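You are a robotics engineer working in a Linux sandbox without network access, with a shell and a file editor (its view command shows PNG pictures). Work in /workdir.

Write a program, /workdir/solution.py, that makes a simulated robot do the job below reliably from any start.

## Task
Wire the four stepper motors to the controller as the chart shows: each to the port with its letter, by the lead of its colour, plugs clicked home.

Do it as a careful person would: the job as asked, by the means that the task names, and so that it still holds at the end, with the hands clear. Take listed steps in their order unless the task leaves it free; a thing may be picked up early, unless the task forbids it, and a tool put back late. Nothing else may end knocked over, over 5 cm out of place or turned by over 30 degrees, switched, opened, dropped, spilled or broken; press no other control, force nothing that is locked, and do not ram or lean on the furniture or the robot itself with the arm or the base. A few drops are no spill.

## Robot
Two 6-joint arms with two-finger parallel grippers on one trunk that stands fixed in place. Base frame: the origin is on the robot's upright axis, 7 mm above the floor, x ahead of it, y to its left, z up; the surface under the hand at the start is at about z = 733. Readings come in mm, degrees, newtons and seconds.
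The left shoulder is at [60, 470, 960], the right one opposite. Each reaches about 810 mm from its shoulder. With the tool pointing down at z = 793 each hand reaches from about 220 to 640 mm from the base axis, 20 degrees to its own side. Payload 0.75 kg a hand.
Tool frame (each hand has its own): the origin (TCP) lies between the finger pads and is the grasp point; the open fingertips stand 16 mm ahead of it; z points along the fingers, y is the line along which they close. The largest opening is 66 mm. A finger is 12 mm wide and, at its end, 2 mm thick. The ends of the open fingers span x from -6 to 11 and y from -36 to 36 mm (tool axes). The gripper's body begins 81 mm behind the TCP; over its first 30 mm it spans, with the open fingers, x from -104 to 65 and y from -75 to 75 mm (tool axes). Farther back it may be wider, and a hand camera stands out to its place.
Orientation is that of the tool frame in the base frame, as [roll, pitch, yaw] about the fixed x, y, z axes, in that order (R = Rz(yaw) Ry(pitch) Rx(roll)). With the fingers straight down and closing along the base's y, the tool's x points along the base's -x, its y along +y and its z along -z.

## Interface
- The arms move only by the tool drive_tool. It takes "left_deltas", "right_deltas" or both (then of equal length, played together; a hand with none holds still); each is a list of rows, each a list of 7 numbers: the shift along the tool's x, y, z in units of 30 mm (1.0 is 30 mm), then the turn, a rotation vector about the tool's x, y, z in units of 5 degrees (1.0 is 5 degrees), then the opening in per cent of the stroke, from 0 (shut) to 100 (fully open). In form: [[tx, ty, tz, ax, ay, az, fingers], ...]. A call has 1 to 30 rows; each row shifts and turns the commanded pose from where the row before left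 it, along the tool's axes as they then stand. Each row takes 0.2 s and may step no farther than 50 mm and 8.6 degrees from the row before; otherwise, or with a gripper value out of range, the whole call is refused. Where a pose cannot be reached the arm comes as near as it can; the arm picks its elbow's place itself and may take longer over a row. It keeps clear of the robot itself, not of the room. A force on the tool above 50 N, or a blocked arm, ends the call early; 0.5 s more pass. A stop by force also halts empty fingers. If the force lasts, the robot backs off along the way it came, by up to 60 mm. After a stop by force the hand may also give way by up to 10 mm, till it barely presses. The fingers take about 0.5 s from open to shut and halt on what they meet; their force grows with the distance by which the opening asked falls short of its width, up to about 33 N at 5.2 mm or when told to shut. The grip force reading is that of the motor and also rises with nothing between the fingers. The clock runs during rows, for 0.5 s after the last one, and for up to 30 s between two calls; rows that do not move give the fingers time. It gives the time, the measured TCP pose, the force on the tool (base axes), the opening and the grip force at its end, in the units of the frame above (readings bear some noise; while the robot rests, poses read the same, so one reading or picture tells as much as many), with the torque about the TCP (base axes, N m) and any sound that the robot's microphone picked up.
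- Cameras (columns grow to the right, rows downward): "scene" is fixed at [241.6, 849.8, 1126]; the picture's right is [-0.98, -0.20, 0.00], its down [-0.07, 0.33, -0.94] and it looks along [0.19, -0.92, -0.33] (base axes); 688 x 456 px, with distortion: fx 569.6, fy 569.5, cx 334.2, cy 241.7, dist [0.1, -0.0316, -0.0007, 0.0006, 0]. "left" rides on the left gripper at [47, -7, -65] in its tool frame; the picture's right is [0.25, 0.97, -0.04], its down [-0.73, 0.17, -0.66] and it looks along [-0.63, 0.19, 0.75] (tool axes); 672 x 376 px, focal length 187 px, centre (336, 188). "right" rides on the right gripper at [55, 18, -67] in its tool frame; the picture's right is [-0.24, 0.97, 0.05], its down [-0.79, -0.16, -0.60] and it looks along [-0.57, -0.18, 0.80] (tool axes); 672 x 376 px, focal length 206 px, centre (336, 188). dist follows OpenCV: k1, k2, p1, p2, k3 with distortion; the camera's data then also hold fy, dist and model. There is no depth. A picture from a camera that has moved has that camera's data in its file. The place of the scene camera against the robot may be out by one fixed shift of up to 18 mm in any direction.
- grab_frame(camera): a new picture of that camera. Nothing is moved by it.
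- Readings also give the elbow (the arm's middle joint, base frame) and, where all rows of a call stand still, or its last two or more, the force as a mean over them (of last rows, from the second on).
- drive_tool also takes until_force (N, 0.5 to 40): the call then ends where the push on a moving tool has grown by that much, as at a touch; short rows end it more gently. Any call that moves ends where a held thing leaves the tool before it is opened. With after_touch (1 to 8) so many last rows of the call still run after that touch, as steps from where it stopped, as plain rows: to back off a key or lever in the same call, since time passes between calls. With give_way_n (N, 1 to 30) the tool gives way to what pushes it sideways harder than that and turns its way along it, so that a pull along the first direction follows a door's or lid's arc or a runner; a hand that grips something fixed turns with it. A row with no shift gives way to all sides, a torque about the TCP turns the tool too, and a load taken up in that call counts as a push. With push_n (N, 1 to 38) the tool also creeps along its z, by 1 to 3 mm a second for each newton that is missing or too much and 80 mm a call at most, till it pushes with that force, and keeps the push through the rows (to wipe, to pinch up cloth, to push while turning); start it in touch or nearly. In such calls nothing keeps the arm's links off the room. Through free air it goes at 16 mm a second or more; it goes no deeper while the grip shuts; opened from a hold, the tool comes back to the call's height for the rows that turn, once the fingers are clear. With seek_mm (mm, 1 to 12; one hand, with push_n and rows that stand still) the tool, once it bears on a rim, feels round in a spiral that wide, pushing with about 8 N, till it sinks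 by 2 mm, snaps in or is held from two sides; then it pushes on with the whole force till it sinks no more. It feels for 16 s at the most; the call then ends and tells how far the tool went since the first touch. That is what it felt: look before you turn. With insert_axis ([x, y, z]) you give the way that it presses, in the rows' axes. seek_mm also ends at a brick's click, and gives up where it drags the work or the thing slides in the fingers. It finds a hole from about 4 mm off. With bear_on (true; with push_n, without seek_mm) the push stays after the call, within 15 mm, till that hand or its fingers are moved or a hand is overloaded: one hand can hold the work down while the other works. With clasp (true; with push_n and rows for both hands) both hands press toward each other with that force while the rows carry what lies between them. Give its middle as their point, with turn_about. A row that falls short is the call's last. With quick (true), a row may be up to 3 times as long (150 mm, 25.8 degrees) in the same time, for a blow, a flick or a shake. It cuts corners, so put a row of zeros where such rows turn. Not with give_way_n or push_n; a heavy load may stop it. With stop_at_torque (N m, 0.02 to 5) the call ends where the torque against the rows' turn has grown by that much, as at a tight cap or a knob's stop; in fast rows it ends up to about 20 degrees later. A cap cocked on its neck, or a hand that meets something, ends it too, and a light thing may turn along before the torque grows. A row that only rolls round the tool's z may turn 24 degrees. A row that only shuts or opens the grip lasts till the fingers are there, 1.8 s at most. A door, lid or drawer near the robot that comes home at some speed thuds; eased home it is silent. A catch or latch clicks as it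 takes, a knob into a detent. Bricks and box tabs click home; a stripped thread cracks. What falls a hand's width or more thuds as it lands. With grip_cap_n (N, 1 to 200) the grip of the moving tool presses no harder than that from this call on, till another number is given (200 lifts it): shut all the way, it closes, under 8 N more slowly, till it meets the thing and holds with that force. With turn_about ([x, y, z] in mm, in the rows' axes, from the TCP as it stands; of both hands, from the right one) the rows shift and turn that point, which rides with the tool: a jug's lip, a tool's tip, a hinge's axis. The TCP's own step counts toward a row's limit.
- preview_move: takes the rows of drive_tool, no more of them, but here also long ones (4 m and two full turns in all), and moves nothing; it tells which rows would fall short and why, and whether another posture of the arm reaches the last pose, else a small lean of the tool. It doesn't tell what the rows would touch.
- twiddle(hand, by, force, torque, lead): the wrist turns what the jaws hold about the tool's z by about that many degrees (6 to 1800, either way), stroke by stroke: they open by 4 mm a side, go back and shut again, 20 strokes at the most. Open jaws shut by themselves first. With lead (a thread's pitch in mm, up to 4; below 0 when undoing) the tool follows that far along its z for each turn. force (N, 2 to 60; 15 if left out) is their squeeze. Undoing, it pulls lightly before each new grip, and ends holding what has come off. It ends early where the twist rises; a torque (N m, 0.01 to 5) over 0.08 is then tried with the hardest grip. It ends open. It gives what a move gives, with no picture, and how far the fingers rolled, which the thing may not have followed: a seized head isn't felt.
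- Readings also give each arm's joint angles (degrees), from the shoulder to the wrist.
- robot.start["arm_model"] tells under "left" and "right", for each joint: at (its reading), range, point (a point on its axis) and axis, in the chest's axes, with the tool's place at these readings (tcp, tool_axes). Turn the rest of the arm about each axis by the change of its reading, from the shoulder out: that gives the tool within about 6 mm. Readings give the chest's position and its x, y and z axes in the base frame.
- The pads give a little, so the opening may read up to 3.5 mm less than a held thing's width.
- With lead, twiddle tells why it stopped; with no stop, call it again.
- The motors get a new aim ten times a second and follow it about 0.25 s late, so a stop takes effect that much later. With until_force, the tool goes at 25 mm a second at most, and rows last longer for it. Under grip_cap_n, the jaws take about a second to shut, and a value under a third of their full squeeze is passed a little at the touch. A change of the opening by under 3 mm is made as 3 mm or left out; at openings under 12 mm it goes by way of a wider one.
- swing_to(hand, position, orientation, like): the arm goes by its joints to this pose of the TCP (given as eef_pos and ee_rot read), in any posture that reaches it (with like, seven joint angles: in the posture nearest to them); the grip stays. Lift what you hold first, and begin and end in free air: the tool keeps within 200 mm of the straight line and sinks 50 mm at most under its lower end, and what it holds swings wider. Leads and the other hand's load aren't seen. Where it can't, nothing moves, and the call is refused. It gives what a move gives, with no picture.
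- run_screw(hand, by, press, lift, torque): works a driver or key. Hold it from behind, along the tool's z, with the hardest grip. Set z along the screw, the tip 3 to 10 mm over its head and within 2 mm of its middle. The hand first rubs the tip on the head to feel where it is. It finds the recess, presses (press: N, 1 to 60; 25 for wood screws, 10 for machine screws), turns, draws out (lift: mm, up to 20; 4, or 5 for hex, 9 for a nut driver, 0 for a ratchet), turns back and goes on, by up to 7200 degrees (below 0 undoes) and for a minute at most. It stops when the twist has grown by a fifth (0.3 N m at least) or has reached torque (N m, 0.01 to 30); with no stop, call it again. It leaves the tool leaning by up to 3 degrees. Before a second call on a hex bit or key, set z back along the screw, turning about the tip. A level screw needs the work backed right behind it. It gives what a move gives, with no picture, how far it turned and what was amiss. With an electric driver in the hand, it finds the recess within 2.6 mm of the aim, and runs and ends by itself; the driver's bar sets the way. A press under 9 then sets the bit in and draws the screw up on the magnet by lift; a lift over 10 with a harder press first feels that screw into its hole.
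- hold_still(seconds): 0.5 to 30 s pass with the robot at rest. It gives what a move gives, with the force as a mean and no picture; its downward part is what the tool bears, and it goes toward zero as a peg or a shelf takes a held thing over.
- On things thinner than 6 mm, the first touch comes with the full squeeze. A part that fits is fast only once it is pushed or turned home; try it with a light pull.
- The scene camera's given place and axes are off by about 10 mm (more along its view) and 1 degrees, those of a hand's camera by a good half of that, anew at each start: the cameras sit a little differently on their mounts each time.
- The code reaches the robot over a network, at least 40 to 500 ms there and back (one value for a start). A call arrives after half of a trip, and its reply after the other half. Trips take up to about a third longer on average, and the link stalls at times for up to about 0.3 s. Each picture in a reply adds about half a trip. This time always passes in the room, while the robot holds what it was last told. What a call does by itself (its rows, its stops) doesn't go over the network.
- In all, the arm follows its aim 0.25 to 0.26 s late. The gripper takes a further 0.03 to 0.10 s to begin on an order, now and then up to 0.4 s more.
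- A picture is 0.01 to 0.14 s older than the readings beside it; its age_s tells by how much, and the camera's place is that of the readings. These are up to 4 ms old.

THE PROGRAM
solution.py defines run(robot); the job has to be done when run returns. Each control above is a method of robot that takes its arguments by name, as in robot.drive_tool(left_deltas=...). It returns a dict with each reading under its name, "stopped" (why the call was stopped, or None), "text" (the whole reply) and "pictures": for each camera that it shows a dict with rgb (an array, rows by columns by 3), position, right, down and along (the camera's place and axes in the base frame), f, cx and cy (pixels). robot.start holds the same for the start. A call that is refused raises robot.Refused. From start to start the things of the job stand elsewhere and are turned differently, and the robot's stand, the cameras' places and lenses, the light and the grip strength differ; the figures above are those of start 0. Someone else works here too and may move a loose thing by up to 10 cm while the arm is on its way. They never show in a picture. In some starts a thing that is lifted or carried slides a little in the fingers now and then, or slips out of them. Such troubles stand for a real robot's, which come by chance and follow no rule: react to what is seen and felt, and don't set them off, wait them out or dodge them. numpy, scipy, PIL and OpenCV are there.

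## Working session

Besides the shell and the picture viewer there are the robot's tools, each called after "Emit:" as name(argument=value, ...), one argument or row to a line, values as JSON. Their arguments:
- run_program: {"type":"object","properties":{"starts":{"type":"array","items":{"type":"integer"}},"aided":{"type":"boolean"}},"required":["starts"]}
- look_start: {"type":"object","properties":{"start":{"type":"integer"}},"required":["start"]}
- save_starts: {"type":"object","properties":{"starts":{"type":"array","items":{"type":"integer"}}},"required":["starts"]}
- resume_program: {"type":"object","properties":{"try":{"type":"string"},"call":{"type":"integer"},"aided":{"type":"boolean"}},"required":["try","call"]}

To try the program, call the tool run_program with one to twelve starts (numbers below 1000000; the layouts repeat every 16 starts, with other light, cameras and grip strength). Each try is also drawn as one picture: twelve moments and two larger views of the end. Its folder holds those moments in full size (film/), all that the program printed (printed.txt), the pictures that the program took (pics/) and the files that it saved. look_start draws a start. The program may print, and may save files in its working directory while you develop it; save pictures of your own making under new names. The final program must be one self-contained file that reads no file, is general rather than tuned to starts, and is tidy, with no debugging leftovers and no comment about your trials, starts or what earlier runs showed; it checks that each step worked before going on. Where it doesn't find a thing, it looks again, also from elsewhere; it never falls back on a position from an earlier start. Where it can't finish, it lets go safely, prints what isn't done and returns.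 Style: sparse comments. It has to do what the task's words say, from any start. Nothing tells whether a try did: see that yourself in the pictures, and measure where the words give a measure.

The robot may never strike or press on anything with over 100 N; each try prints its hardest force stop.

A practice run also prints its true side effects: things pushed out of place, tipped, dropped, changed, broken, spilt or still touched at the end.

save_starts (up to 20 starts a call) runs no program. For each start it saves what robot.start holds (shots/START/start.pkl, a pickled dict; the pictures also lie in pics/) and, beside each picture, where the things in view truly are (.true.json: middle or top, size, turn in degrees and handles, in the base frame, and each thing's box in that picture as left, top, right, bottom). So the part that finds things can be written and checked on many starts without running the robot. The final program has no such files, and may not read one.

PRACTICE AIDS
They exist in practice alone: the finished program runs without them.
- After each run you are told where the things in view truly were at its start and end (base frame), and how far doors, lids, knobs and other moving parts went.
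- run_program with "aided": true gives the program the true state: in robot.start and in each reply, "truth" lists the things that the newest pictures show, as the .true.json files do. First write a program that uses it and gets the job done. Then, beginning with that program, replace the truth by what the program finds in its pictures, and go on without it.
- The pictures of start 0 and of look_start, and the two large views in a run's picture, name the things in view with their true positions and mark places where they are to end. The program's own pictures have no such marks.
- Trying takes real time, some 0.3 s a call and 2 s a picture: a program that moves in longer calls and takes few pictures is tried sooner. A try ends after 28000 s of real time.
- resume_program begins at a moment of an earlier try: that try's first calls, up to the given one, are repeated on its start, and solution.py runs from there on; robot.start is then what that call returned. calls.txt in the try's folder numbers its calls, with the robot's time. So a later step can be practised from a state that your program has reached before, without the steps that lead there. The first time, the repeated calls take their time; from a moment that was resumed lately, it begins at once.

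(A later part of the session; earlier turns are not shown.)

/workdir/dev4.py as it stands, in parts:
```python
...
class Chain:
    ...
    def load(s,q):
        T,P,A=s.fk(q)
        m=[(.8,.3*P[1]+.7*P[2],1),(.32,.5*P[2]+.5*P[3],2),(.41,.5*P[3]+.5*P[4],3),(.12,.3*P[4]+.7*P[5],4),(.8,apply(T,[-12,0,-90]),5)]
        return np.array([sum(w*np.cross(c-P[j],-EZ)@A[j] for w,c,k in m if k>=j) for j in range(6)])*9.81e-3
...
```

```bash
cd /workdir && ls && cat src/a_geom.py src/b_chain.py
```

```text
X.pkl
ba0.py
base.py
dev1.py
dev2.py
dev3.py
dev4.py
dev5.py
dev6.py
dev7.py
dev8.py
fits.pkl
fits2.pkl
mont.py
off.py
pics
runs
shots
solution.py
src
start0
t1.py
v
zoom.py
"""Wires four stepper motors to their controller as the wall chart shows."""
import itertools

import cv2
import numpy as np
from scipy.spatial.transform import Rotation

HANDS = ("left", "right")
SIDE = {"left": 1, "right": -1}
EX, EY, EZ = np.eye(3)


# ---------------------------------------------------------------- geometry

def turn(vector):
    """Rotation matrix of a rotation vector in degrees."""
    return cv2.Rodrigues(np.radians(np.asarray(vector, float)))[0]


def turn_of(R):
    return Rotation.from_matrix(R).as_rotvec(degrees=True)


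def pose(p=(0, 0, 0), R=None):
    T = np.eye(4)
    T[:3, 3] = p
    if R is not None:
        T[:3, :3] = R
    return T


def inv(T):
    return pose(-T[:3, :3].T @ T[:3, 3], T[:3, :3].T)


def apply(T, points):
    return np.asarray(points, float) @ T[:3, :3].T + T[:3, 3]


def step(x):
    return pose(x[:3], turn(x[3:6]))


def unstep(T):
    return np.r_[T[:3, 3], turn_of(T[:3, :3])]


def shifted(T, offset):
    return pose(T[:3, 3] + offset, T[:3, :3])


def level(p, yaw):
    return pose(p, turn(EZ * yaw))


def heading(T):
    return float(np.degrees(np.arctan2(T[1, 0], T[0, 0])))


def wrap(angle):
    return (angle + 180) % 360 - 180


def hand_pose(p, yaw, lean):
    """Tool pose with the camera side toward yaw and the fingers leaning that way from straight down."""
    return pose(p, turn(EZ * yaw) @ turn(-EY * lean) @ np.diag([1.0, -1, -1]))


def between(A, B, t):
    return pose(A[:3, 3] + t * (B[:3, 3] - A[:3, 3]), A[:3, :3] @ turn(t * turn_of(A[:3, :3].T @ B[:3, :3])))


def norm(v):
    return np.linalg.norm(v, axis=-1)


def jacobian(fun, x, h=1e-4):
    r = fun(x)
    return r, np.stack([(fun(x + d) - r) / h for d in np.eye(len(x)) * h], 1)


def hidden(eye, points, boxes):
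    """Which points are behind one of the boxes (low corner, high corner) as seen from eye."""
    ray = eye - points
    ray = np.where(np.abs(ray) < 1e-9, 1e-9, ray)
    out = np.zeros(len(points), bool)
    for low, high in boxes:
        a, b = (np.add(low, 0.05) - points) / ray, (np.subtract(high, 0.05) - points) / ray
        out |= np.maximum(np.minimum(a, b).max(1), 0) < np.minimum(np.maximum(a, b).min(1), 1)
    return out


def corners(low, high):
    return np.array(list(itertools.product(*zip(low, high))), float)


# ---------------------------------------------------------------- kinematics

JOINTS = [0, 1, 3, 4, 5, 6]


class Chain:
    """Waist, shoulder, elbow and a spherical wrist, with the lengths of the robot's arm model."""

    def __init__(self, model, chest):
        at = np.array(model["at"])[JOINTS]
        points = np.array(model["point"])[JOINTS] + chest
        self.range = np.array(model["range"])[JOINTS]
        self.sense = np.sign(model["axis"][0][2])
        self.shoulder = points[1]
        upper = points[2] - points[1]
        self.upper, self.fore = norm(upper), norm(points[4] - points[2])
        self.hand = norm(np.add(model["tcp"], chest) - points[4])
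        self.crank = np.degrees(np.arctan2(upper @ turn(EZ * self.sense * at[0])[:, 0], upper[2])) - at[1]

    def frames(self, q):
        """Tool pose, and a point on and the direction of each joint's axis."""
        s = self.sense
        waist = turn(EZ * s * q[0])
        elbow = self.shoulder + waist @ turn(EY * (q[1] + self.crank))[:, 2] * self.upper
        fore = waist @ turn(EY * (q[1] + q[2])) @ turn(EZ * s * q[3])
        wrist = elbow + fore[:, 2] * self.fore
        R = fore @ turn(EY * q[4]) @ turn(EZ * s * q[5])
        points = np.array([self.shoulder, self.shoulder, elbow, wrist, wrist, wrist])
        axes = np.array([s * EZ, waist[:, 1], waist[:, 1], s * fore[:, 2], fore[:, 1], s * R[:, 2]])
        return pose(wrist + R[:, 2] * self.hand, R), points, axes

    def tool(self, q):
        return self.frames(q)[0]

    def joints(self, T):
        """Joint angles for a tool pose, elbow up; None where the arm is too short."""
        w = T[:3, 3] - T[:3, 2] * self.hand - self.shoulder
        d, a, b = norm(w), self.upper, self.fore
        if not abs(a - b) + 1 < d < a + b:
            return None
        waist = np.degrees(np.arctan2(w[1], w[0]))
        slope = np.degrees(np.arccos(w[2] / d))
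        upper = slope - np.degrees(np.arccos((a * a + d * d - b * b) / (2 * a * d))) - self.crank
        fore = slope + np.degrees(np.arccos((b * b + d * d - a * a) / (2 * b * d)))
        R = (turn(EZ * waist) @ turn(EY * fore)).T @ T[:3, :3]
        roll, bend, spin = np.degrees([np.arctan2(R[1, 2], R[0, 2]), np.arccos(np.clip(R[2, 2], -1, 1)),
                                       np.arctan2(R[2, 1], -R[2, 0])])
        return np.array([self.sense * waist, upper, fore - upper, self.sense * roll, bend, self.sense * spin])

    def lever(self, q, point):
        """Matrix from force (N) and moment (N m) at a point to the joints' torques."""
        _, points, axes = self.frames(q)
        return np.c_[np.cross(axes, point - points) / 1000, axes]

    def weight(self, q):
        """Rough torque of the arm's own weight on each joint."""
        T, points, axes = self.frames(q)
        masses = [(0.8, 0.3 * points[1] + 0.7 * points[2], 2), (0.8, 0.45 * points[2] + 0.55 * points[3], 3),
                  (0.85, apply(T, [-12, 0, -95]), 6)]
        return sum(9.81e-3 * kg * np.cross(centre - points, axes)[:, 2] * (np.arange(6) < n) for kg, centre, n in masses)
```

```bash
cd /workdir && cat src/c_vision.py src/d_bench.py
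```

```text
# ---------------------------------------------------------------- pictures

COLOURS = ("red", "yellow", "green", "blue")
TIP_Z, TIP_X = 16.0, (-1.6, 8.3)


def ramp(x, low, high):
    return np.clip((x - low) / (high - low), 0, 1)


def sample(image, uv, mode=cv2.INTER_LINEAR):
    uv = np.asarray(uv, np.float32)
    return cv2.remap(image, uv[..., 0], uv[..., 1], mode)


def fill_hull(image, uv, value):
    hull = cv2.convexHull(np.round(np.clip(uv, -3000, 3000) * 8).astype(np.int32))
    cv2.fillConvexPoly(image, hull, value, shift=3)


def finger_sections(width, side):
    """Corners of a finger's cross-sections in the tool frame, from the tip back."""
    sections = [(TIP_Z, TIP_X, (0, 1.7)), (-32, (-19, 19), (4.5, 23)), (-50, (-27, 28), (6, 36)),
                (-81, (-27, 28), (8, 40))]
    return [np.array([(x, side * (width / 2 + y), z) for x in xs for y in ys]) for z, xs, ys in sections]


class View:
    """A hand camera's picture, with the arm's readings and the colour maps made from it."""

    def __init__(self, picture, arm):
        self.rgb = np.asarray(picture["rgb"], np.float32)
        self.f, self.centre = picture["f"], np.array([picture["cx"], picture["cy"]]) - 0.5
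        axes = np.array([picture["right"], picture["down"], picture["along"]]).T
        self.arm, self.q, self.width = arm, arm.q, arm.width
        self.mount = inv(arm.chain.tool(self.q)) @ pose(picture["position"], Rotation.from_matrix(axes).as_matrix())
        self.maps = {}

    @property
    def cam(self):
        return self.arm.true_tool(self.q) @ self.in_tool

    @property
    def in_tool(self):
        return self.mount @ step(self.arm.error[-6:])

    def pixels(self, points):
        uv = points[..., :2] / np.maximum(points[..., 2:], 2) * self.f + self.centre
        return np.clip(uv, -5000, 5000)

    def on_plane(self, uv, z):
        """Where the rays of these pixels meet a level plane; far away if they don't."""
        cam = self.cam
        rays = np.concatenate([(uv - self.centre) / self.f, np.ones_like(uv[..., :1])], -1) @ cam[:3, :3].T
        return cam[:3, 3] + rays * (z - cam[2, 3]) / np.minimum(rays[..., 2:], -1e-3)

    def at(self, name, points):
        """A map's values at a grid of points in the room."""
        return sample(self[name], self.pixels(apply(inv(self.cam), points)))

    def __getitem__(self, name):
        if name not in self.maps:
            self.maps[name] = np.asarray(self.make(name), np.float32)
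        return self.maps[name]

    def make(self, name):
        r, g, b = cv2.split(self.rgb)
        if name == "grey":
            return (r + g + b) / 3
        if name == "pale":
            return np.minimum(np.minimum(r, g), b)
        if name == "clear":
            mask = np.ones(r.shape, np.uint8)
            for side in (1, -1):
                uv = [self.pixels(apply(inv(self.in_tool), s)) for s in finger_sections(self.width, side)]
                for near, far in zip(uv, uv[1:]):
                    fill_hull(mask, np.r_[near, far], 0)
            return cv2.erode(mask, np.ones((5, 5), np.uint8))
        if name == "tint":
            logs = np.log(cv2.GaussianBlur(self.rgb, (0, 0), 0.7) + 6)
            return logs[..., [0, 2]] - logs[..., [1]]
        if name == "mat tint":
            uv = np.stack(np.meshgrid(np.arange(0.0, r.shape[1], 4), np.arange(0.0, r.shape[0], 4)), -1)
            tint = self["tint"][::4, ::4]
            mat = self.arm.bench.on_mat(self.on_plane(uv, self.arm.bench.height)) & (self["clear"][::4, ::4] > 0)
            mat &= (tint[..., 0] < -0.1) & (self["grey"][::4, ::4] > 20)
            if mat.sum() > 300:
                self.arm.mat_tint = np.median(tint[mat], 0)
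            return self.arm.mat_tint
        u, v = cv2.split(self["tint"])
        mu, mv = self["mat tint"]
        if name.endswith(" edge"):
            return {"red": r - g, "yellow": (r + g) / 2 - b, "blue": b - np.maximum(g, r),
                    "green": g - np.maximum(r * np.exp(-mu), b * np.exp(-mv))}[name[:-5]]
        lit = ramp(np.maximum(np.maximum(r, g), b), 15, 30)
        if name == "red":
            return lit * ramp(u, 0.4, 0.7) * ramp(v, -0.9, -0.6) * ramp(v, 0.6, 0.4)
        if name == "yellow":
            return lit * ramp(v - mv / 2, -0.3, -0.6) * ramp(u, -0.2, -0.03) * ramp(u, 0.65, 0.45)
        if name == "blue":
            return lit * ramp(v - mv / 2, 0.2, 0.45) * ramp(u, 0.0, -0.2)
        if name == "green":
            return lit * ramp(np.minimum(0.75 * (mu - u), 1.3 * (mv - v)), 0.1, 0.26)
        if name == "white":
            return ramp(np.hypot(u + 0.02, v - mv / 4), 0.28, 0.16) * self["pale"]
        if name == "mat":
            return lit * ramp(np.hypot(0.8 * (u - mu + 0.02), v - mv), 0.17, 0.11)
        raise KeyError(name)


# ---------------------------------------------------------------- fitting outlines

def panel(x, half, low, high, sense=1):
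    """Edges (start, end, way to the bright side) of an upright rectangle."""
    points = np.array([(x, half, high), (x, -half, high), (x, -half, low), (x, half, low)], float)
    return [(a, b, sense * (points.mean(0) - (a + b) / 2)) for a, b in zip(points, np.roll(points, -1, 0))]


def silhouette(box, eye):
    """Edges of a bright box's outline, keyed by the two faces (axis, end) that meet there."""
    box = np.array(box, float)
    seen = np.array([eye < box[0], eye > box[1]])
    edges = {}
    for (i, j), a, b in itertools.product(((0, 1), (0, 2), (1, 2)), (0, 1), (0, 1)):
        if seen[a, i] != seen[b, j]:
            ends = box.copy()
            ends[:, i], ends[:, j] = box[a, i], box[b, j]
            edges[i, a, j, b] = (*ends, box.mean(0) - ends.mean(0))
    return edges


class Shape:
    """A rigid thing, made of like units at fixed anchors; a unit's size may vary."""
    anchors = np.zeros((1, 3))
    solids = ()
    behind_fingers = True
    spacing = 4

    def edges(self, eye):
        """Pairs of a map's name and the unit's edges that show in it."""
        raise NotImplementedError

    def probes(self, view, T, size):
        """Visible points along the edges: anchor, offset from it, pixel, normal and map name."""
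        eye = inv(T)[:3, 3]
        rows = [(anchor, edge, name) for anchor in self.anchors
                for name, edges in self.edges((eye - anchor) / size) for edge in edges]
        anchor, edge, name = (np.array(column) for column in zip(*rows))
        ends = view.pixels(apply(T, anchor[:, None] + size * edge[:, :2]))
        length = np.maximum(norm(ends[:, 0] - ends[:, 1]), 3)
        count = np.clip((length - 3) / self.spacing, 1, 14).astype(int)
        t = np.concatenate([0.5 + ((np.arange(n) + 0.5) / n - 0.5) * (1 - 3 / px) for n, px in zip(count, length)])
        anchor, edge, name = (np.repeat(column, count, 0) for column in (anchor, edge, name))
        along = edge[:, 1] - edge[:, 0]
        offset = edge[:, 0] + t[:, None] * along
        points = anchor + size * offset
        uv = view.pixels(apply(T, points))
        normal = (view.pixels(apply(T, points + 0.01 * along)) - uv)[:, ::-1] * [1, -1]
        bright = view.pixels(apply(T, points + 0.01 * edge[:, 2])) - uv
        normal *= (np.sign((bright * normal).sum(1)) / (norm(normal) + 1e-12))[:, None]
        seen = (apply(T, points)[:, 2] > 15) & (uv > 5).all(1) & (uv < 2 * view.centre - 5).all(1)
        seen &= ~hidden(eye, points, [a + size * np.array(box) for a in self.anchors for box in self.solids])
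        if self.behind_fingers:
            seen &= sample(view["clear"], uv[None])[0] > 0.9
        return anchor[seen], offset[seen], uv[seen], normal[seen], name[seen]


class Fingers(Shape):
    behind_fingers = False

    def __init__(self, width):
        self.half = width / 2

    def edges(self, eye):
        edges = []
        for s in (1, -1):
            back, front = (TIP_X[0], s * (self.half - 0.1), TIP_Z), (TIP_X[1], s * (self.half - 0.1), TIP_Z)
            outer = (TIP_X[1], s * (self.half + 1.6), TIP_Z)
            edges += [(back, front, EZ), (back, (-20, s * (self.half + 5), -35), -EX),
                      (front, outer, EZ), (outer, (14.4, s * (self.half + 15.5), -15), EX)]
        return [("grey", edges)]


class Controller(Shape):
    """Origin between the ports on their face, x into them, z up."""
    name, pitch, tag_x, tag_z = "controller", 45.0, 0.0, 24.0

    def port(self, k, size):
        return EY * (1.5 - k) * self.pitch * size

    def edges(self, eye):
        one = panel(0, 7.3, -4.25, 4.25, -1) + panel(0, 12.25, -9.55, 9.55) + panel(0.05, 12.2, 14.2, 33.75)
        edges = [(a + self.port(k, 1), b + self.port(k, 1), c) for k in range(4) for a, b, c in one]
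        return [("grey", edges + [((1.3, 80, -30.1), (1.3, -80, -30.1), -EZ)])]


class Motors(Shape):
    """Origin between the sockets on their face, x into them, z up."""
    name, pitch, tag_x, tag_z = "motors", 65.0, 12.9, 20.5
    anchors = np.outer(1.5 - np.arange(4), EY) * pitch
    socket = ((0, -13.15, -9.65), (12.95, 13.15, 9.65))
    solids = (socket, ((14, -17.4, -12), (55, 17.4, 37.8)), ((17, -21, -12), (55, 21, 37.8)),
              ((24, -10, 38), (44, 10, 64)))

    def port(self, k, size):
        return self.anchors[k]

    def edges(self, eye):
        edges = [e for key, e in silhouette(self.socket, eye).items() if key != (0, 1, 2, 1)]
        edges += panel(0, 7.2, -4.05, 4.05, -1) + panel(self.tag_x, 12.4, 10.7, 30)[1::2]
        edges.append(((12.95, 17.4, 38.3), (12.95, -17.4, 38.3), EX))
        for screw in itertools.product((18.75, 49.75), (15.5, -15.5), (38.3,)):
            for out, along in ((EX, EY), (EY, EX), (-EX, EY), (-EY, EX)):
                edges.append((screw + 2.05 * out - along / 2, screw + 2.05 * out + along / 2, out))
        return [("pale", edges)]


class PlugShape(Shape):
    """Origin where the white nose leaves the body, x along the nose."""
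    body = ((-32.5, -9, -7), (0, 9, 7))
    nose = ((0, -7, -4), (10, 7, 4))
    collar = ((-41, -4, -4), (-32.5, 4, 4))
    solids = (body, nose, collar)
    spacing = 2.5

    def __init__(self, colour):
        self.colour = colour

    def edges(self, eye):
        return [(self.colour + " edge", silhouette(self.body, eye).values()),
                ("pale", silhouette(self.nose, eye).values())]


def find_edges(view, uv, normal, names, reach):
    """The nearest strong rise along each normal: its pixel, and a weight that is 0 where there is none."""
    s = np.arange(-reach - 1, reach + 1.01, 0.5)
    profile = np.zeros((len(uv), len(s)))
    for name in set(names):
        k = names == name
        line, across = uv[k, None] + s[:, None] * normal[k, None], normal[k, None, ::-1] * [1, -1]
        profile[k] = sum(sample(view[name], line + d * across, cv2.INTER_CUBIC) for d in (-1, 0, 1)) / 3
    slope, s = profile[:, 2:] - profile[:, :-2], s[2:-2]
    mid = slope[:, 1:-1]
    score = np.where((mid >= slope[:, 2:]) & (mid > slope[:, :-2]), mid, 0) * np.exp(-0.5 * (s / reach) ** 2)
    i, k = np.arange(len(uv)), score.argmax(1)
    a, b, c = slope[i, k], slope[i, k + 1], slope[i, k + 2]
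    offset = s[k] + 0.25 * np.clip((a - c) / np.minimum(a - 2 * b + c, -1e-6), -1, 1)
    return uv + offset[:, None] * normal, np.minimum(b / 15, 1) * (score[i, k] > 3)


class Fit:
    """A shape's pose in the camera's frame and its size, refined on the edges in one or more pictures.

    spread gives how far the first guess may be out: mm (3), degrees (3) in the shape's axes, and size.
    """

    def __init__(self, pairs, T, size, spread, reaches=(4, 3, 2, 1.5)):
        x, prior = np.zeros(8), 1 / np.r_[spread, 0.2] ** 2
        self.T, self.size, self.count, self.share = T, size, 0, 0.0
        for reach in reaches:
            found = []
            for view, shape in pairs:
                anchor, offset, uv, normal, names = shape.probes(view, T @ step(x), size + x[6])
                if len(uv) > 8:
                    found.append((view, anchor, offset, normal, *find_edges(view, uv, normal, names, reach)))
            if not found:
                return
            strength = np.concatenate([f[-1] for f in found])

            def misfit(x):
                return x[7] + np.concatenate([((v.pixels(apply(T @ step(x), a + (size + x[6]) * o)) - uv) * n).sum(1)
                                              for v, a, o, n, uv, _ in found])

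            for _ in range(3):
                r, J = jacobian(misfit, x)
                weight = 4 * strength / (1 + (r / (0.3 * reach)) ** 2)
                information = J.T @ (J * weight[:, None])
                x = x - np.linalg.solve(information + np.diag(prior), J.T @ (weight * r) + prior * x)
        self.T, self.size = T @ step(x), size + x[6]
        self.count = int(((np.abs(misfit(x)) < 0.8) & (strength > 0)).sum())
        self.share = self.count / len(r)
        self.covariance = np.linalg.inv(information + np.diag([1e-4] * 6 + [1, prior[7]]))[:7, :7]
        self.found, self.bias = found, x[7]  #dbg


def slide(view, shape, T, size, reach):
    """Turns the line of sight to a shape until its outline lies best on the picture's edges."""
    _, _, uv, normal, names = shape.probes(view, T, size)
    if len(uv) < 20:
        return T
    image = np.sqrt(cv2.GaussianBlur(view[names[0]], (0, 0), 1.2))
    slopes = np.dstack([cv2.Sobel(image, -1, 1, 0), cv2.Sobel(image, -1, 0, 1)])
    shifts = np.array(list(itertools.product(np.arange(-reach, reach + 1, 1.5), repeat=2)))
    score = np.clip((sample(slopes, uv + shifts[:, None]) * normal).sum(2), -6, 6).sum(1)
    a, b = (np.r_[(uv.mean(0) + d - view.centre) / view.f, 1] for d in (0, shifts[score.argmax()]))
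    return pose(R=turn(np.degrees(np.cross(a, b)) / (a @ b))) @ T


def match(image, template):
    a, b = template.shape[0] // 2, template.shape[1] // 2
    grain = np.random.default_rng(0).normal(0, 0.5, image.shape).astype(np.float32)
    return np.pad(cv2.matchTemplate(np.sqrt(image) + grain, template.astype(np.float32), cv2.TM_CCOEFF_NORMED),
                  ((a, a), (b, b)))


def upright_grid(x, ys, zs):
    return np.stack(np.broadcast_arrays(x, ys[None], zs[:, None]), -1)


def search_row(view, shape):
    """Finds four evenly spaced sockets with tags over them, anywhere ahead of the robot."""
    mm = 1.5
    ys, zs = np.arange(450, -450, -mm), np.arange(880, 680, -mm)
    Y, Z = np.meshgrid(np.arange(-9, 10) * mm, np.arange(-7, 8) * mm)

    def block(w, h):
        return ramp(abs(Y), w + mm / 2, w - mm / 2) * ramp(abs(Z), h + mm / 2, h - mm / 2)

    rows = []
    for x in range(460, 700, 20):
        socket = match(view.at("pale", upright_grid(x, ys, zs)), block(12.2, 9.3) - block(7, 4))
        tag = match(view.at("pale", upright_grid(x + shape.tag_x, ys, zs + shape.tag_z)),
                    block(12, 9.5) - 0.4 * block(6, 7))
        score = 0.6 * socket + 0.4 * cv2.dilate(tag, np.ones((3, 3)))
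        peaks = np.argwhere((score == cv2.dilate(score, np.ones((11, 11)))) & (score > 0.35))
        peaks = sorted(sorted(peaks, key=lambda p: -score[tuple(p)])[:9], key=lambda p: p[1])
        for four in itertools.combinations(peaks, 4):
            r, c = np.array(four).T
            gaps = np.diff(four, axis=0) * mm
            rise, run = gaps.mean(0) / shape.pitch
            bend = norm(gaps[0] - 2 * gaps[1] + gaps[2]) + abs(gaps[0, 0] - gaps[2, 0])
            if abs(run - 1) < 0.15 and abs(rise) < 0.25 and bend < 8:
                rows.append((score[r, c].mean() - 0.01 * bend, np.c_[[x] * 4, ys[c], zs[r]]))
    fits = []
    ports = np.array([shape.port(k, 1) for k in range(4)])
    for _, points in sorted(rows, key=lambda row: -row[0])[:3]:
        uv, T, x = view.pixels(apply(inv(view.cam), points)), inv(view.cam) @ pose(points.mean(0)), np.zeros(6)
        for _ in range(6):
            r, J = jacobian(lambda x: np.r_[(view.pixels(apply(T @ step(x), ports)) - uv).ravel(), x[3:] / 4], x)
            x = x - np.linalg.lstsq(J, r, rcond=None)[0]
        fits.append(Fit([(view, shape)], T @ step(x), 1.0, [30] * 3 + [6] * 3 + [0.04]))
    return max(fits, key=lambda fit: fit.share, default=None)


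# ---------------------------------------------------------------- reading

STROKES = {"X": [[(-1, -1), (1, 1)], [(-1, 1), (1, -1)]],
           "Y": [[(-1, -1), (0, 0.1), (1, -1)], [(0, 0.1), (0, 1)]],
           "Z": [[(-0.85, -1), (0.85, -1), (-0.9, 1), (0.9, 1)]],
           "E": [[(0.85, -1), (-0.75, -1), (-0.75, 1), (0.9, 1)], [(-0.75, 0), (0.75, 0)]]}


def letter_scores(view, centre, height):
    """How well each letter of about this height fits on the upright face at a pose."""
    span = np.arange(22, -23, -1) * height / 20
    patch = view.at("grey", apply(centre, upright_grid(0, span, span)))
    scores = []
    for strokes in STROKES.values():
        best = -1
        for tall, wide in itertools.product((7.5, 8.5, 9.5), (0.7, 0.85)):
            sheet = np.full((96, 96), 255, np.uint8)
            cv2.polylines(sheet, [np.int32(np.round(48 + 4 * tall * np.multiply(s, (wide, 1)))) for s in strokes],
                          False, 0, 12)
            template = cv2.GaussianBlur(cv2.resize(sheet, (24, 24), interpolation=cv2.INTER_AREA), (0, 0), 1.0)
            best = max(best, cv2.matchTemplate(patch, np.float32(template), cv2.TM_CCOEFF_NORMED)[5:-5, 5:-5].max())
        scores.append(best)
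    return scores


def read_letters(scores):
    """The order of the four letters that fits four places best, or None if that isn't clear."""
    scores = np.array(scores)
    ranked = sorted(((scores[range(4), order].sum(), order) for order in itertools.permutations(range(4))))
    (second, _), (best, order) = ranked[-2:]
    note("letters", [list(STROKES)[k] for k in order], best, best - second)  #dbg
    return [list(STROKES)[k] for k in order] if best > 2.4 and best - second > 0.15 else None


def read_chart(view, wall):
    """Maps each lead's colour to the letters at the controller's and the motor's end of its bar."""
    mm = 2.0
    ys, zs = np.arange(350, -350, -mm), np.arange(450, 70, -mm)
    grid = apply(wall, upright_grid(0, ys, zs))
    ends = [[], []]
    for colour in COLOURS:
        _, labels, stats, _ = cv2.connectedComponentsWithStats(np.uint8(view.at(colour, grid) > 0.4))
        bars = [k for k, (_, _, w, h, _) in enumerate(stats) if k and w * mm > 120 and 8 < h * mm < 50]
        if len(bars) != 1:
            return None
        r, c = np.nonzero(labels == bars[0])
        length = np.ptp(c) * mm
        for scores, tip, out in zip(ends, (c.min(), c.max()), (1, -1)):
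            place = (0, ys[tip] + out * 0.125 * length, zs[r[abs(c - tip) < 8]].mean())
            scores.append(letter_scores(view, wall @ pose(place), 0.15 * length))
    ports, motors = read_letters(ends[0]), read_letters(ends[1])
    return ports and motors and dict(zip(COLOURS, zip(ports, motors)))


# ---------------------------------------------------------------- finding plugs

def level_grid(xs, ys, z):
    return np.stack(np.broadcast_arrays(xs[None], ys[:, None], z), -1)


def plug_stencils(eye, yaw, size, mm, n):
    """Weights for the colour map and the white map of a lying plug, as cast from eye on its mid plane."""
    T = level((0, 0, 0), yaw) @ pose(EX * 16 * size)
    masks = []
    for box in PlugShape.solids:
        points = apply(T, corners(*box) * size)
        masks.append(np.zeros((n, n), np.uint8))
        fill_hull(masks[-1], (eye + (points - eye) * eye[2] / (eye[2] - points[:, 2:]))[:, :2] / mm + n // 2, 1)
    body, nose, collar = (m > 0 for m in masks)
    if apply(inv(T), eye)[0] > 0:
        body &= ~nose
    nose, collar = nose & ~body, collar & ~body
    ring = (cv2.dilate(masks[0], np.ones((7, 7), np.uint8)) > 0) & ~body

    def mean(mask):
        return np.float32(mask) / max(mask.sum(), 4)

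    return np.float32(mean(body) - 0.8 * mean(ring)), np.float32(mean(nose) - mean(collar))


def find_plugs(view, colour, low, high):
    """Plugs of a colour that lie between two corners of the bench: (score, pose), best first."""
    bench, mm, n, slack = view.arm.bench, 1.5, 57, 8
    z, pad = bench.height + 7 * bench.size, n // 2 + slack
    xs, ys = (np.arange(a - pad * mm, b + pad * mm, mm) for a, b in zip(low[:2], high[:2]))
    grid = level_grid(xs, ys, z)
    tinted, white = view.at(colour, grid), view.at("white", grid)
    thickness = cv2.GaussianBlur(cv2.distanceTransform(np.uint8(tinted > 0.5), cv2.DIST_L2, 5), (0, 0), 1.5) * mm
    peaks = np.argwhere((thickness == cv2.dilate(thickness, np.ones((21, 21)))) & (thickness > 4.5))
    peaks = [p for p in peaks if (p >= pad).all() and (p < np.array(tinted.shape) - pad).all()]
    plugs = []
    for r, c in sorted(peaks, key=lambda p: -thickness[tuple(p)])[:6]:
        window = np.s_[r - pad:r + pad + 1, c - pad:c + pad + 1]
        shade = np.percentile(view.at("grey", grid[window])[tinted[window] > 0.5], 75)
        bright = np.float32(ramp(white[window], 0.8 * shade, 1.3 * shade) if colour == "yellow"
                            else ramp(white[window], 1.1 * shade, 1.8 * shade))
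        eye, options = view.cam[:3, 3] - grid[r, c], []
        for yaw in range(-180, 180, 8):
            body, nose = plug_stencils(eye, yaw, bench.size, mm, n)
            score = (cv2.matchTemplate(tinted[window], body, cv2.TM_CCORR)
                     + 0.4 * cv2.matchTemplate(bright, nose, cv2.TM_CCORR))
            _, top, _, (dc, dr) = cv2.minMaxLoc(score)
            options.append((top, yaw, r + dr - slack, c + dc - slack))
        top, yaw, r, c = max(options)
        if top > 0.6:
            plugs.append((top, level(grid[r, c], yaw) @ pose(EX * 16 * bench.size)))
    return sorted(plugs, key=lambda plug: -plug[0])


# ---------------------------------------------------------------- the bench, and the arms' errors against it

ROWS = (Controller(), Motors())
ARM_SPREAD = np.r_[2, 1, 1, 3, 3, 3, 1e-3, 0.05, 0.05, 0.2, 0.2, 0.5, 6, 6, 8, 0.6, 0.6, 0.6]
SOCKET_HEIGHT = 30.1


class Bench:
    """Fits the two rows of sockets and both arms' joint and camera errors to all sightings of the rows."""

    def __init__(self):
        n = len(ARM_SPREAD)
        self.of_arm = {hand: np.arange(n) + k * n for k, hand in enumerate(HANDS)}
        self.of_row = {row: np.arange(5) + 2 * n + 5 * k for k, row in enumerate(ROWS)}
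        self.mean = np.r_[np.zeros(2 * n), [0, 0, 0, 0, 1.0] * 2]
        self.spread = np.r_[ARM_SPREAD, ARM_SPREAD, [1e3, 1e3, 1e3, 30, 0.05] * 2]
        self.x = self.mean.copy()
        self.terms, self.seen = [], set()

    def row_pose(self, row):
        x = self.x[self.of_row[row]]
        return level(x[:3], x[3])

    def socket(self, row, k):
        return self.row_pose(row) @ pose(row.port(k, self.x[self.of_row[row][4]]))

    @property
    def size(self):
        return np.mean([self.x[self.of_row[row][4]] for row in ROWS])

    @property
    def frame(self):
        """Midway between the rows, on the bench top."""
        return between(*map(self.row_pose, ROWS), 0.5) @ pose(-EZ * SOCKET_HEIGHT * self.size)

    @property
    def height(self):
        return self.frame[2, 3]

    def on_mat(self, points):
        p = apply(inv(self.frame), points)
        return (p[..., 0] > -300) & (p[..., 0] < -10) & (abs(p[..., 1]) < 300)

    def expect(self, view, row, x):
        """A row's pose in a view's camera frame, and its size, for the arm's and the row's unknowns x."""
        error, place = x[:-5], x[-5:]
        cam = view.arm.true_tool(view.q, error) @ view.mount @ step(error[-6:])
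        return inv(cam) @ level(place[:3], place[3]), place[4]

    def sight(self, view, row, rough=False):
        """Looks for a row in a view and, if it shows well, learns from it."""
        index = np.r_[self.of_arm[view.arm.hand], self.of_row[row]]
        T, size = self.expect(view, row, self.x[index])
        if row not in self.seen or view.arm not in self.seen:
            fit = search_row(view, row)
        elif rough:
            fit = Fit([(view, row)], slide(view, row, T, size, 18), size, [15] * 3 + [4] * 3 + [0.03], (5, 4, 3, 2, 1.5))
        else:
            fit = Fit([(view, row)], T, size, [2] * 3 + [0.5] * 3 + [0.003], (3, 2, 1.5))
        note("sight", view.arm.hand, row.name, fit and (fit.count, round(fit.share, 2), unstep(inv(T) @ fit.T)))  #dbg
        if fit is None or fit.share < 0.7 or fit.count < 60:
            return None
        if row not in self.seen:
            self.mean[index[-5:-2]] = self.x[index[-5:-2]] = (view.cam @ fit.T)[:3, 3]
        self.seen |= {row, view.arm}

        def misfit(x):
            T, size = self.expect(view, row, x)
            return np.r_[unstep(inv(fit.T) @ T), size - fit.size]

        self.learn(index, misfit, fit.covariance + np.diag([0.5] * 3 + [0.2] * 3 + [0.006]) ** 2)
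        return fit

    def sight_fingers(self, views):
        """Learns how the camera sits on the hand from the fingers' outlines."""
        mount = views[0].mount
        fit = Fit([(view, Fingers(view.width)) for view in views], inv(views[0].in_tool), 1.0,
                  [2] * 3 + [0.7] * 3 + [1e-5], (8, 6, 4, 3, 2, 1.5))
        note("fingers", fit.count, fit.share, unstep(views[0].in_tool @ fit.T))  #dbg
        if fit.share > 0.6:
            self.learn(self.of_arm[views[0].arm.hand][-6:], lambda x: unstep(inv(mount @ step(x) @ fit.T)),
                       fit.covariance[:6, :6] + np.diag([0.25] * 3 + [0.3] * 3) ** 2)

    def learn(self, index, misfit, covariance):
        self.terms.append({"index": index, "misfit": misfit, "at": np.inf,
                           "whiten": np.linalg.inv(np.linalg.cholesky(covariance))})
        for n in range(5):
            normal, gradient = np.diag(self.spread ** -2.0), (self.x - self.mean) / self.spread ** 2
            for term in self.terms:
                i, x = term["index"], self.x[term["index"]]
                if np.abs(x - term["at"]).max() > 1.5:
                    term["at"], term["slope"] = x, term["whiten"] @ jacobian(term["misfit"], x)[1]
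                r, J = term["whiten"] @ term["misfit"](x), term["slope"]
                weight = 1 if n == 0 and term is self.terms[-1] else 1 / (1 + r @ r / 40)
                normal[np.ix_(i, i)] += weight * J.T @ J
                gradient[i] += weight * J.T @ r
            change = np.linalg.solve(normal, gradient)
            self.x = self.x - change
            if n and np.abs(change).max() < 0.05:
                break
```

```bash
cd /workdir && cat off.py t1.py base.py mont.py; ls runs
```

```text
import glob,pickle,sys,time
for f in sorted(glob.glob('/workdir/src/[a-y]_*.py')): exec(compile(open(f).read(),f,'exec'))
np.set_printoptions(precision=2,suppress=True,linewidth=200)
from mont import mont
QUIET=[1]
def note(*a):
    if not QUIET[0]: print(*a)
class FakeArm:
    def __init__(s,hand,model,bench): s.hand=hand;s.chain=Chain(model,[0,0,960]);s.bench=bench;s.mat_tint=np.array([-.28,-.1])
    @property
    def error(s): return s.bench.x[s.bench.of_arm[s.hand]]
    def true_tool(s,q,e=None):
        e=s.error if e is None else e
        return s.chain.tool(q+e[:6]+e[6:12]*s.chain.weight(q))
def load_old(run):
    L,M,am=pickle.load(open(run+'/log.pkl','rb')); b=Bench(); A={h:FakeArm(h,am[h],b) for h in HANDS}; V={h:[] for h in HANDS}
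    for l in L:
        h=l['h']
        if h=='scene': continue
        a=A[h];r=l['r'];a.q=a.chain.joints(pose(r[h+'_eef_pos'],Rotation.from_euler('xyz',r[h+'_ee_rot'],degrees=True).as_matrix()));a.width=r[h+'_width']
        if a.q is None: a.q=np.array(r[h+'_joint angles'])[JOINTS]
        v=View(l['pic'],a);v.truth=l['truth'];V[h].append(v)
    return b,V
def big(v,s=3): return cv2.resize(np.ascontiguousarray(v.rgb[...,::-1]).astype('u1'),None,fx=s,fy=s,interpolation=cv2.INTER_CUBIC)
def dots(im,uv,s,c,r=20):
    for p in uv: cv2.circle(im,tuple(np.round(((p+.5)*s-.5)*16).astype(int).tolist()),r,c,-1,cv2.LINE_AA,4)
def crop(im,c,w,h):
    return cv2.getRectSubPix(im,(w,h),(float(c[0]),float(c[1])))
from off import *
X={}
for run in sorted(glob.glob('runs/004*')):
    b,V=load_old(run); t=time.time(); n=0
    for h in HANDS:
        vs=[V[h][j] for j in (0,6,14,15,18,20,21,7,12)]
        for v in vs:
            for row in ROWS: n+=b.sight(v,row,True) is not None
        b.sight_fingers(vs)
    print(run,n,'%.1fs'%(time.time()-t),'height %.1f'%b.height,b.x[-10:],b.x[[-6,-1]]*100,unstep(inv(b.row_pose(ROWS[0]))@b.row_pose(ROWS[1])),[t['foot_top_z'] for t in V['left'][0].truth if 'plug' in t['name']][0])
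    X[run]=b.x
    QUIET[0]=0
    for h,row in zip(HANDS,ROWS):
        for j in (6,):
            read_letters([letter_scores(V[h][j],b.socket(row,k)@pose(np.array([row.tag_x,0,row.tag_z])*b.size),14.5) for k in range(4)])
    QUIET[0]=1
    for h in HANDS:
      for j in (0,24):
        v=V[h][j];s='';t=time.time()
        for c in COLOURS:
            for sc,T in find_plugs(v,c,(200,-400),(600,450)):
                p=apply(T,[-11,0,0]);tr=min([t for t in v.truth if t['name']==c+' motor plug'],key=lambda t:norm(p-t['centre']))
                s+=' %s%.2f(%.0f,%.0f;%.0f)'%(c[0],sc,*(p-tr['centre'])[:2],wrap(heading(T)-90-tr['yaw']))
        print('  %.1fs'%(time.time()-t),s)
pickle.dump(X,open('X.pkl','wb'))
import numpy as np, pickle, time, cv2
from scipy.spatial.transform import Rotation as Ro
np.set_printoptions(precision=2,suppress=True,linewidth=200)
def rot(r,h): return Ro.from_euler('xyz',r[h+'_ee_rot'],degrees=True).as_matrix()
def ori(yaw=0,tilt=0,roll=0):
    return Ro.from_euler('ZXY',[yaw,roll,-tilt],degrees=True).as_matrix()@np.diag([1.,-1,-1])
class B:
    def __init__(s,robot):
        s.robot=robot; s.r=robot.start; s.LOG=[]; s.M=[]
        s.cmd={h:[np.array(robot.start[h+'_eef_pos']),rot(robot.start,h)] for h in ('left','right')}
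        s.g={'left':100,'right':100}
    def go(s,h,p,R=None,g=None,step=25,hold=0,pr=True,**k):
        p0,R0=s.cmd[h]; p=np.array(p,float)
        if R is None: R=R0
        if g is not None: s.g[h]=g
        g=s.g[h]
        rv=Ro.from_matrix(R0.T@R).as_rotvec()
        n=int(max(1,np.ceil(np.linalg.norm(p-p0)/step),np.ceil(np.degrees(np.linalg.norm(rv))/7)))
        rows=[];Rc=R0
        for i in range(n):
            rows.append([*(Rc.T@(p-p0)/n/30),*(np.degrees(rv)/n/5),g]); Rc=Rc@Ro.from_rotvec(rv/n).as_matrix()
        rows+=[[0]*6+[g]]*hold
        r=s.robot.drive_tool(**{h+'_deltas':[[float(a) for a in x] for x in rows]},**k); s.cmd[h]=[p,R]; s.r=r
        s.M.append((h,p,R,{k:v for k,v in r.items() if k!='pictures'}))
        if pr: print(h,p,'err',(r[h+'_eef_pos']-p).round(1),np.degrees(Ro.from_matrix(rot(r,h)@R.T).as_rotvec()).round(1),r[h+'_contact_force'],r[h+'_width'],r['stopped'],r['time'])
        return r
    def look(s,h):
        r=s.robot.grab_frame(camera=h); s.LOG.append(dict(h=h,pic=dict(r['pictures'][h]),r={k:v for k,v in s.r.items() if k!='pictures'},truth=r.get('truth'))); return r
    def save(s): pickle.dump((s.LOG,s.M,s.robot.start.get('arm_model')),open('log.pkl','wb'))
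import sys,cv2,numpy as np
def mont(ims,out,cols=3):
    h=max(i.shape[0] for i in ims);w=max(i.shape[1] for i in ims)
    ims=[cv2.copyMakeBorder(i,0,h-i.shape[0],0,w-i.shape[1],0) for i in ims]
    while len(ims)%cols: ims.append(ims[0]*0)
    cv2.imwrite(out,np.vstack([np.hstack(ims[i:i+cols]) for i in range(0,len(ims),cols)]),[1,93])
if __name__=='__main__':
    ims=[]
    for f in sys.argv[3:]:
        i=cv2.imread(f); cv2.putText(i,f.split('/')[-1][:-4],(3,12),0,.45,(255,0,255),1); ims.append(i)
    mont(ims,sys.argv[1],int(sys.argv[2]))
002_start0
003_start1
004_start0
004_start10
004_start2
004_start7
005_start0
006_start0
```

View /workdir/start0/pics/000_scene.png

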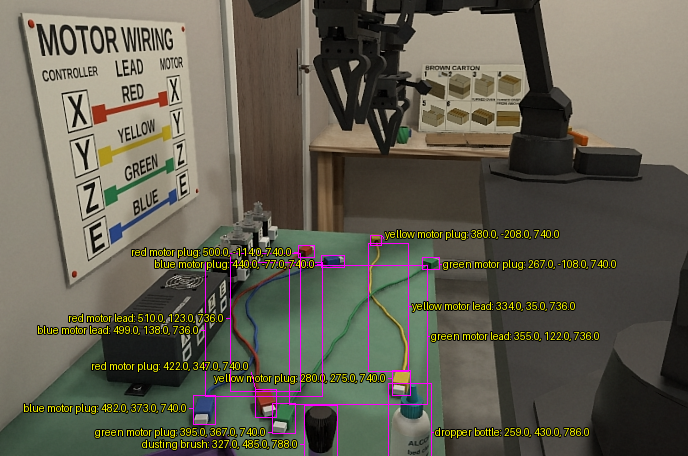

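```bash
cd /workdir && ls runs/004_start0/pics | head -60 | tr '\n' ' '; ls runs/005_start0 runs/005_start0/pics runs/006_start0 runs/006_start0/pics; cat solution.py | tail -50; python3 -c "
import json;d=json.load(open('shots/0/pics/000_scene.true.json')) if 0 else None
import glob;print(glob.glob('shots/0/*')+glob.glob('shots/0/pics/*'))"
```

```text
000_left.json 000_left.png 000_right.json 000_right.png 000_scene.json 000_scene.png 005_left.json 005_left.png 008_left.json 008_left.png 010_left.json 010_left.png 012_left.json 012_left.png 015_left.json 015_left.png 017_left.json 017_left.png 020_left.json 020_left.png 022_left.json 022_left.png 024_left.json 024_left.png 027_left.json 027_left.png 029_left.json 029_left.png 031_left.json 031_left.png 034_left.json 034_left.png 036_left.json 036_left.png 038_left.json 038_left.png 041_left.json 041_left.png 043_left.json 043_left.png 045_left.json 045_left.png 048_left.json 048_left.png 050_left.json 050_left.png 052_left.json 052_left.png 055_left.json 055_left.png 057_left.json 057_left.png 060_left.json 060_left.png 062_left.json 062_left.png 065_left.json 065_left.png 069_right.json 069_right.png runs/005_start0:
calls.txt
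film
film.png
pics
printed.txt
solution.py

runs/005_start0/pics:
000_left.json
000_left.png
000_right.json
000_right.png
000_scene.json
000_scene.png

runs/006_start0:
calls.txt
film
film.png
pics
printed.txt
solution.py

runs/006_start0/pics:
000_left.json
000_left.png
000_right.json
000_right.png
000_scene.json
000_scene.png
    def weight(self, q):
        """Rough torque of the arm's own weight on each joint."""
        T, points, axes = self.frames(q)
        masses = [(0.8, 0.3 * points[1] + 0.7 * points[2], 2), (0.8, 0.45 * points[2] + 0.55 * points[3], 3),
                  (0.85, apply(T, [-12, 0, -95]), 6)]
        return sum(9.81e-3 * kg * np.cross(centre - points, axes)[:, 2] * (np.arange(6) < n) for kg, centre, n in masses)

import numpy as np, pickle, time, cv2
from scipy.spatial.transform import Rotation as Ro
np.set_printoptions(precision=2,suppress=True,linewidth=200)
def rot(r,h): return Ro.from_euler('xyz',r[h+'_ee_rot'],degrees=True).as_matrix()
def ori(yaw=0,tilt=0,roll=0):
    return Ro.from_euler('ZXY',[yaw,roll,-tilt],degrees=True).as_matrix()@np.diag([1.,-1,-1])
class B:
    def __init__(s,robot):
        s.robot=robot; s.r=robot.start; s.LOG=[]; s.M=[]
        s.cmd={h:[np.array(robot.start[h+'_eef_pos']),rot(robot.start,h)] for h in ('left','right')}
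        s.g={'left':100,'right':100}
    def go(s,h,p,R=None,g=None,step=25,hold=0,pr=True,**k):
        p0,R0=s.cmd[h]; p=np.array(p,float)
        if R is None: R=R0
        if g is not None: s.g[h]=g
        g=s.g[h]
        rv=Ro.from_matrix(R0.T@R).as_rotvec()
        n=int(max(1,np.ceil(np.linalg.norm(p-p0)/step),np.ceil(np.degrees(np.linalg.norm(rv))/7)))
        rows=[];Rc=R0
        for i in range(n):
            rows.append([*(Rc.T@(p-p0)/n/30),*(np.degrees(rv)/n/5),g]); Rc=Rc@Ro.from_rotvec(rv/n).as_matrix()
        rows+=[[0]*6+[g]]*hold
        r=s.robot.drive_tool(**{h+'_deltas':[[float(a) for a in x] for x in rows]},**k); s.cmd[h]=[p,R]; s.r=r
        s.M.append((h,p,R,{k:v for k,v in r.items() if k!='pictures'}))
        if pr: print(h,p,'err',(r[h+'_eef_pos']-p).round(1),np.degrees(Ro.from_matrix(rot(r,h)@R.T).as_rotvec()).round(1),r[h+'_contact_force'],r[h+'_width'],r['stopped'],r['time'])
        return r
    def look(s,h):
        r=s.robot.grab_frame(camera=h); s.LOG.append(dict(h=h,pic=dict(r['pictures'][h]),r={k:v for k,v in s.r.items() if k!='pictures'},truth=r.get('truth'))); return r
    def save(s): pickle.dump((s.LOG,s.M,s.robot.start.get('arm_model')),open('log.pkl','wb'))
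def run(robot):
    b=B(robot);go=lambda *a,**k:b.go(*a,pr=False,**k);h='left'
    ch=Chain(robot.start['arm_model'][h],[0,0,960])
    rd=lambda r:pose(r[h+'_eef_pos'],rot(r,h))
    go('right',[300,-350,1000],ori(-90,0))
    go('left',[300,350,1000],ori(90,0))
    T0=hand_pose([470,230,790],0,40);p0=T0[:3,3]
    go(h,[470,230,850],T0[:3,:3]); r=go(h,T0[:3,3],T0[:3,:3])
    def show(t,d):
        r=go(h,p0+d); print(t,np.array(d),'pos',r[h+'_eef_pos']-p0,'rot',turn_of(rot(r,h)@T0[:3,:3].T),'wrist',apply(rd(r),[0,0,-200])-apply(T0,[0,0,-200]))
    for a in (.001,.05,.5):
        for k in range(5): show('a',[a*(k%2==0),0,0])
    for k in range(14): show('x',[k*1.,0,0])
    for k in range(8): show('y',[13,k*1.,0])
['shots/0/start.pkl', 'shots/0/pics', 'shots/0/pics/000_scene.png', 'shots/0/pics/000_left.json', 'shots/0/pics/000_left.png', 'shots/0/pics/000_scene.json', 'shots/0/pics/000_scene.true.json', 'shots/0/pics/000_right.true.json', 'shots/0/pics/000_right.png', 'shots/0/pics/000_left.true.json', 'shots/0/pics/000_right.json']
```

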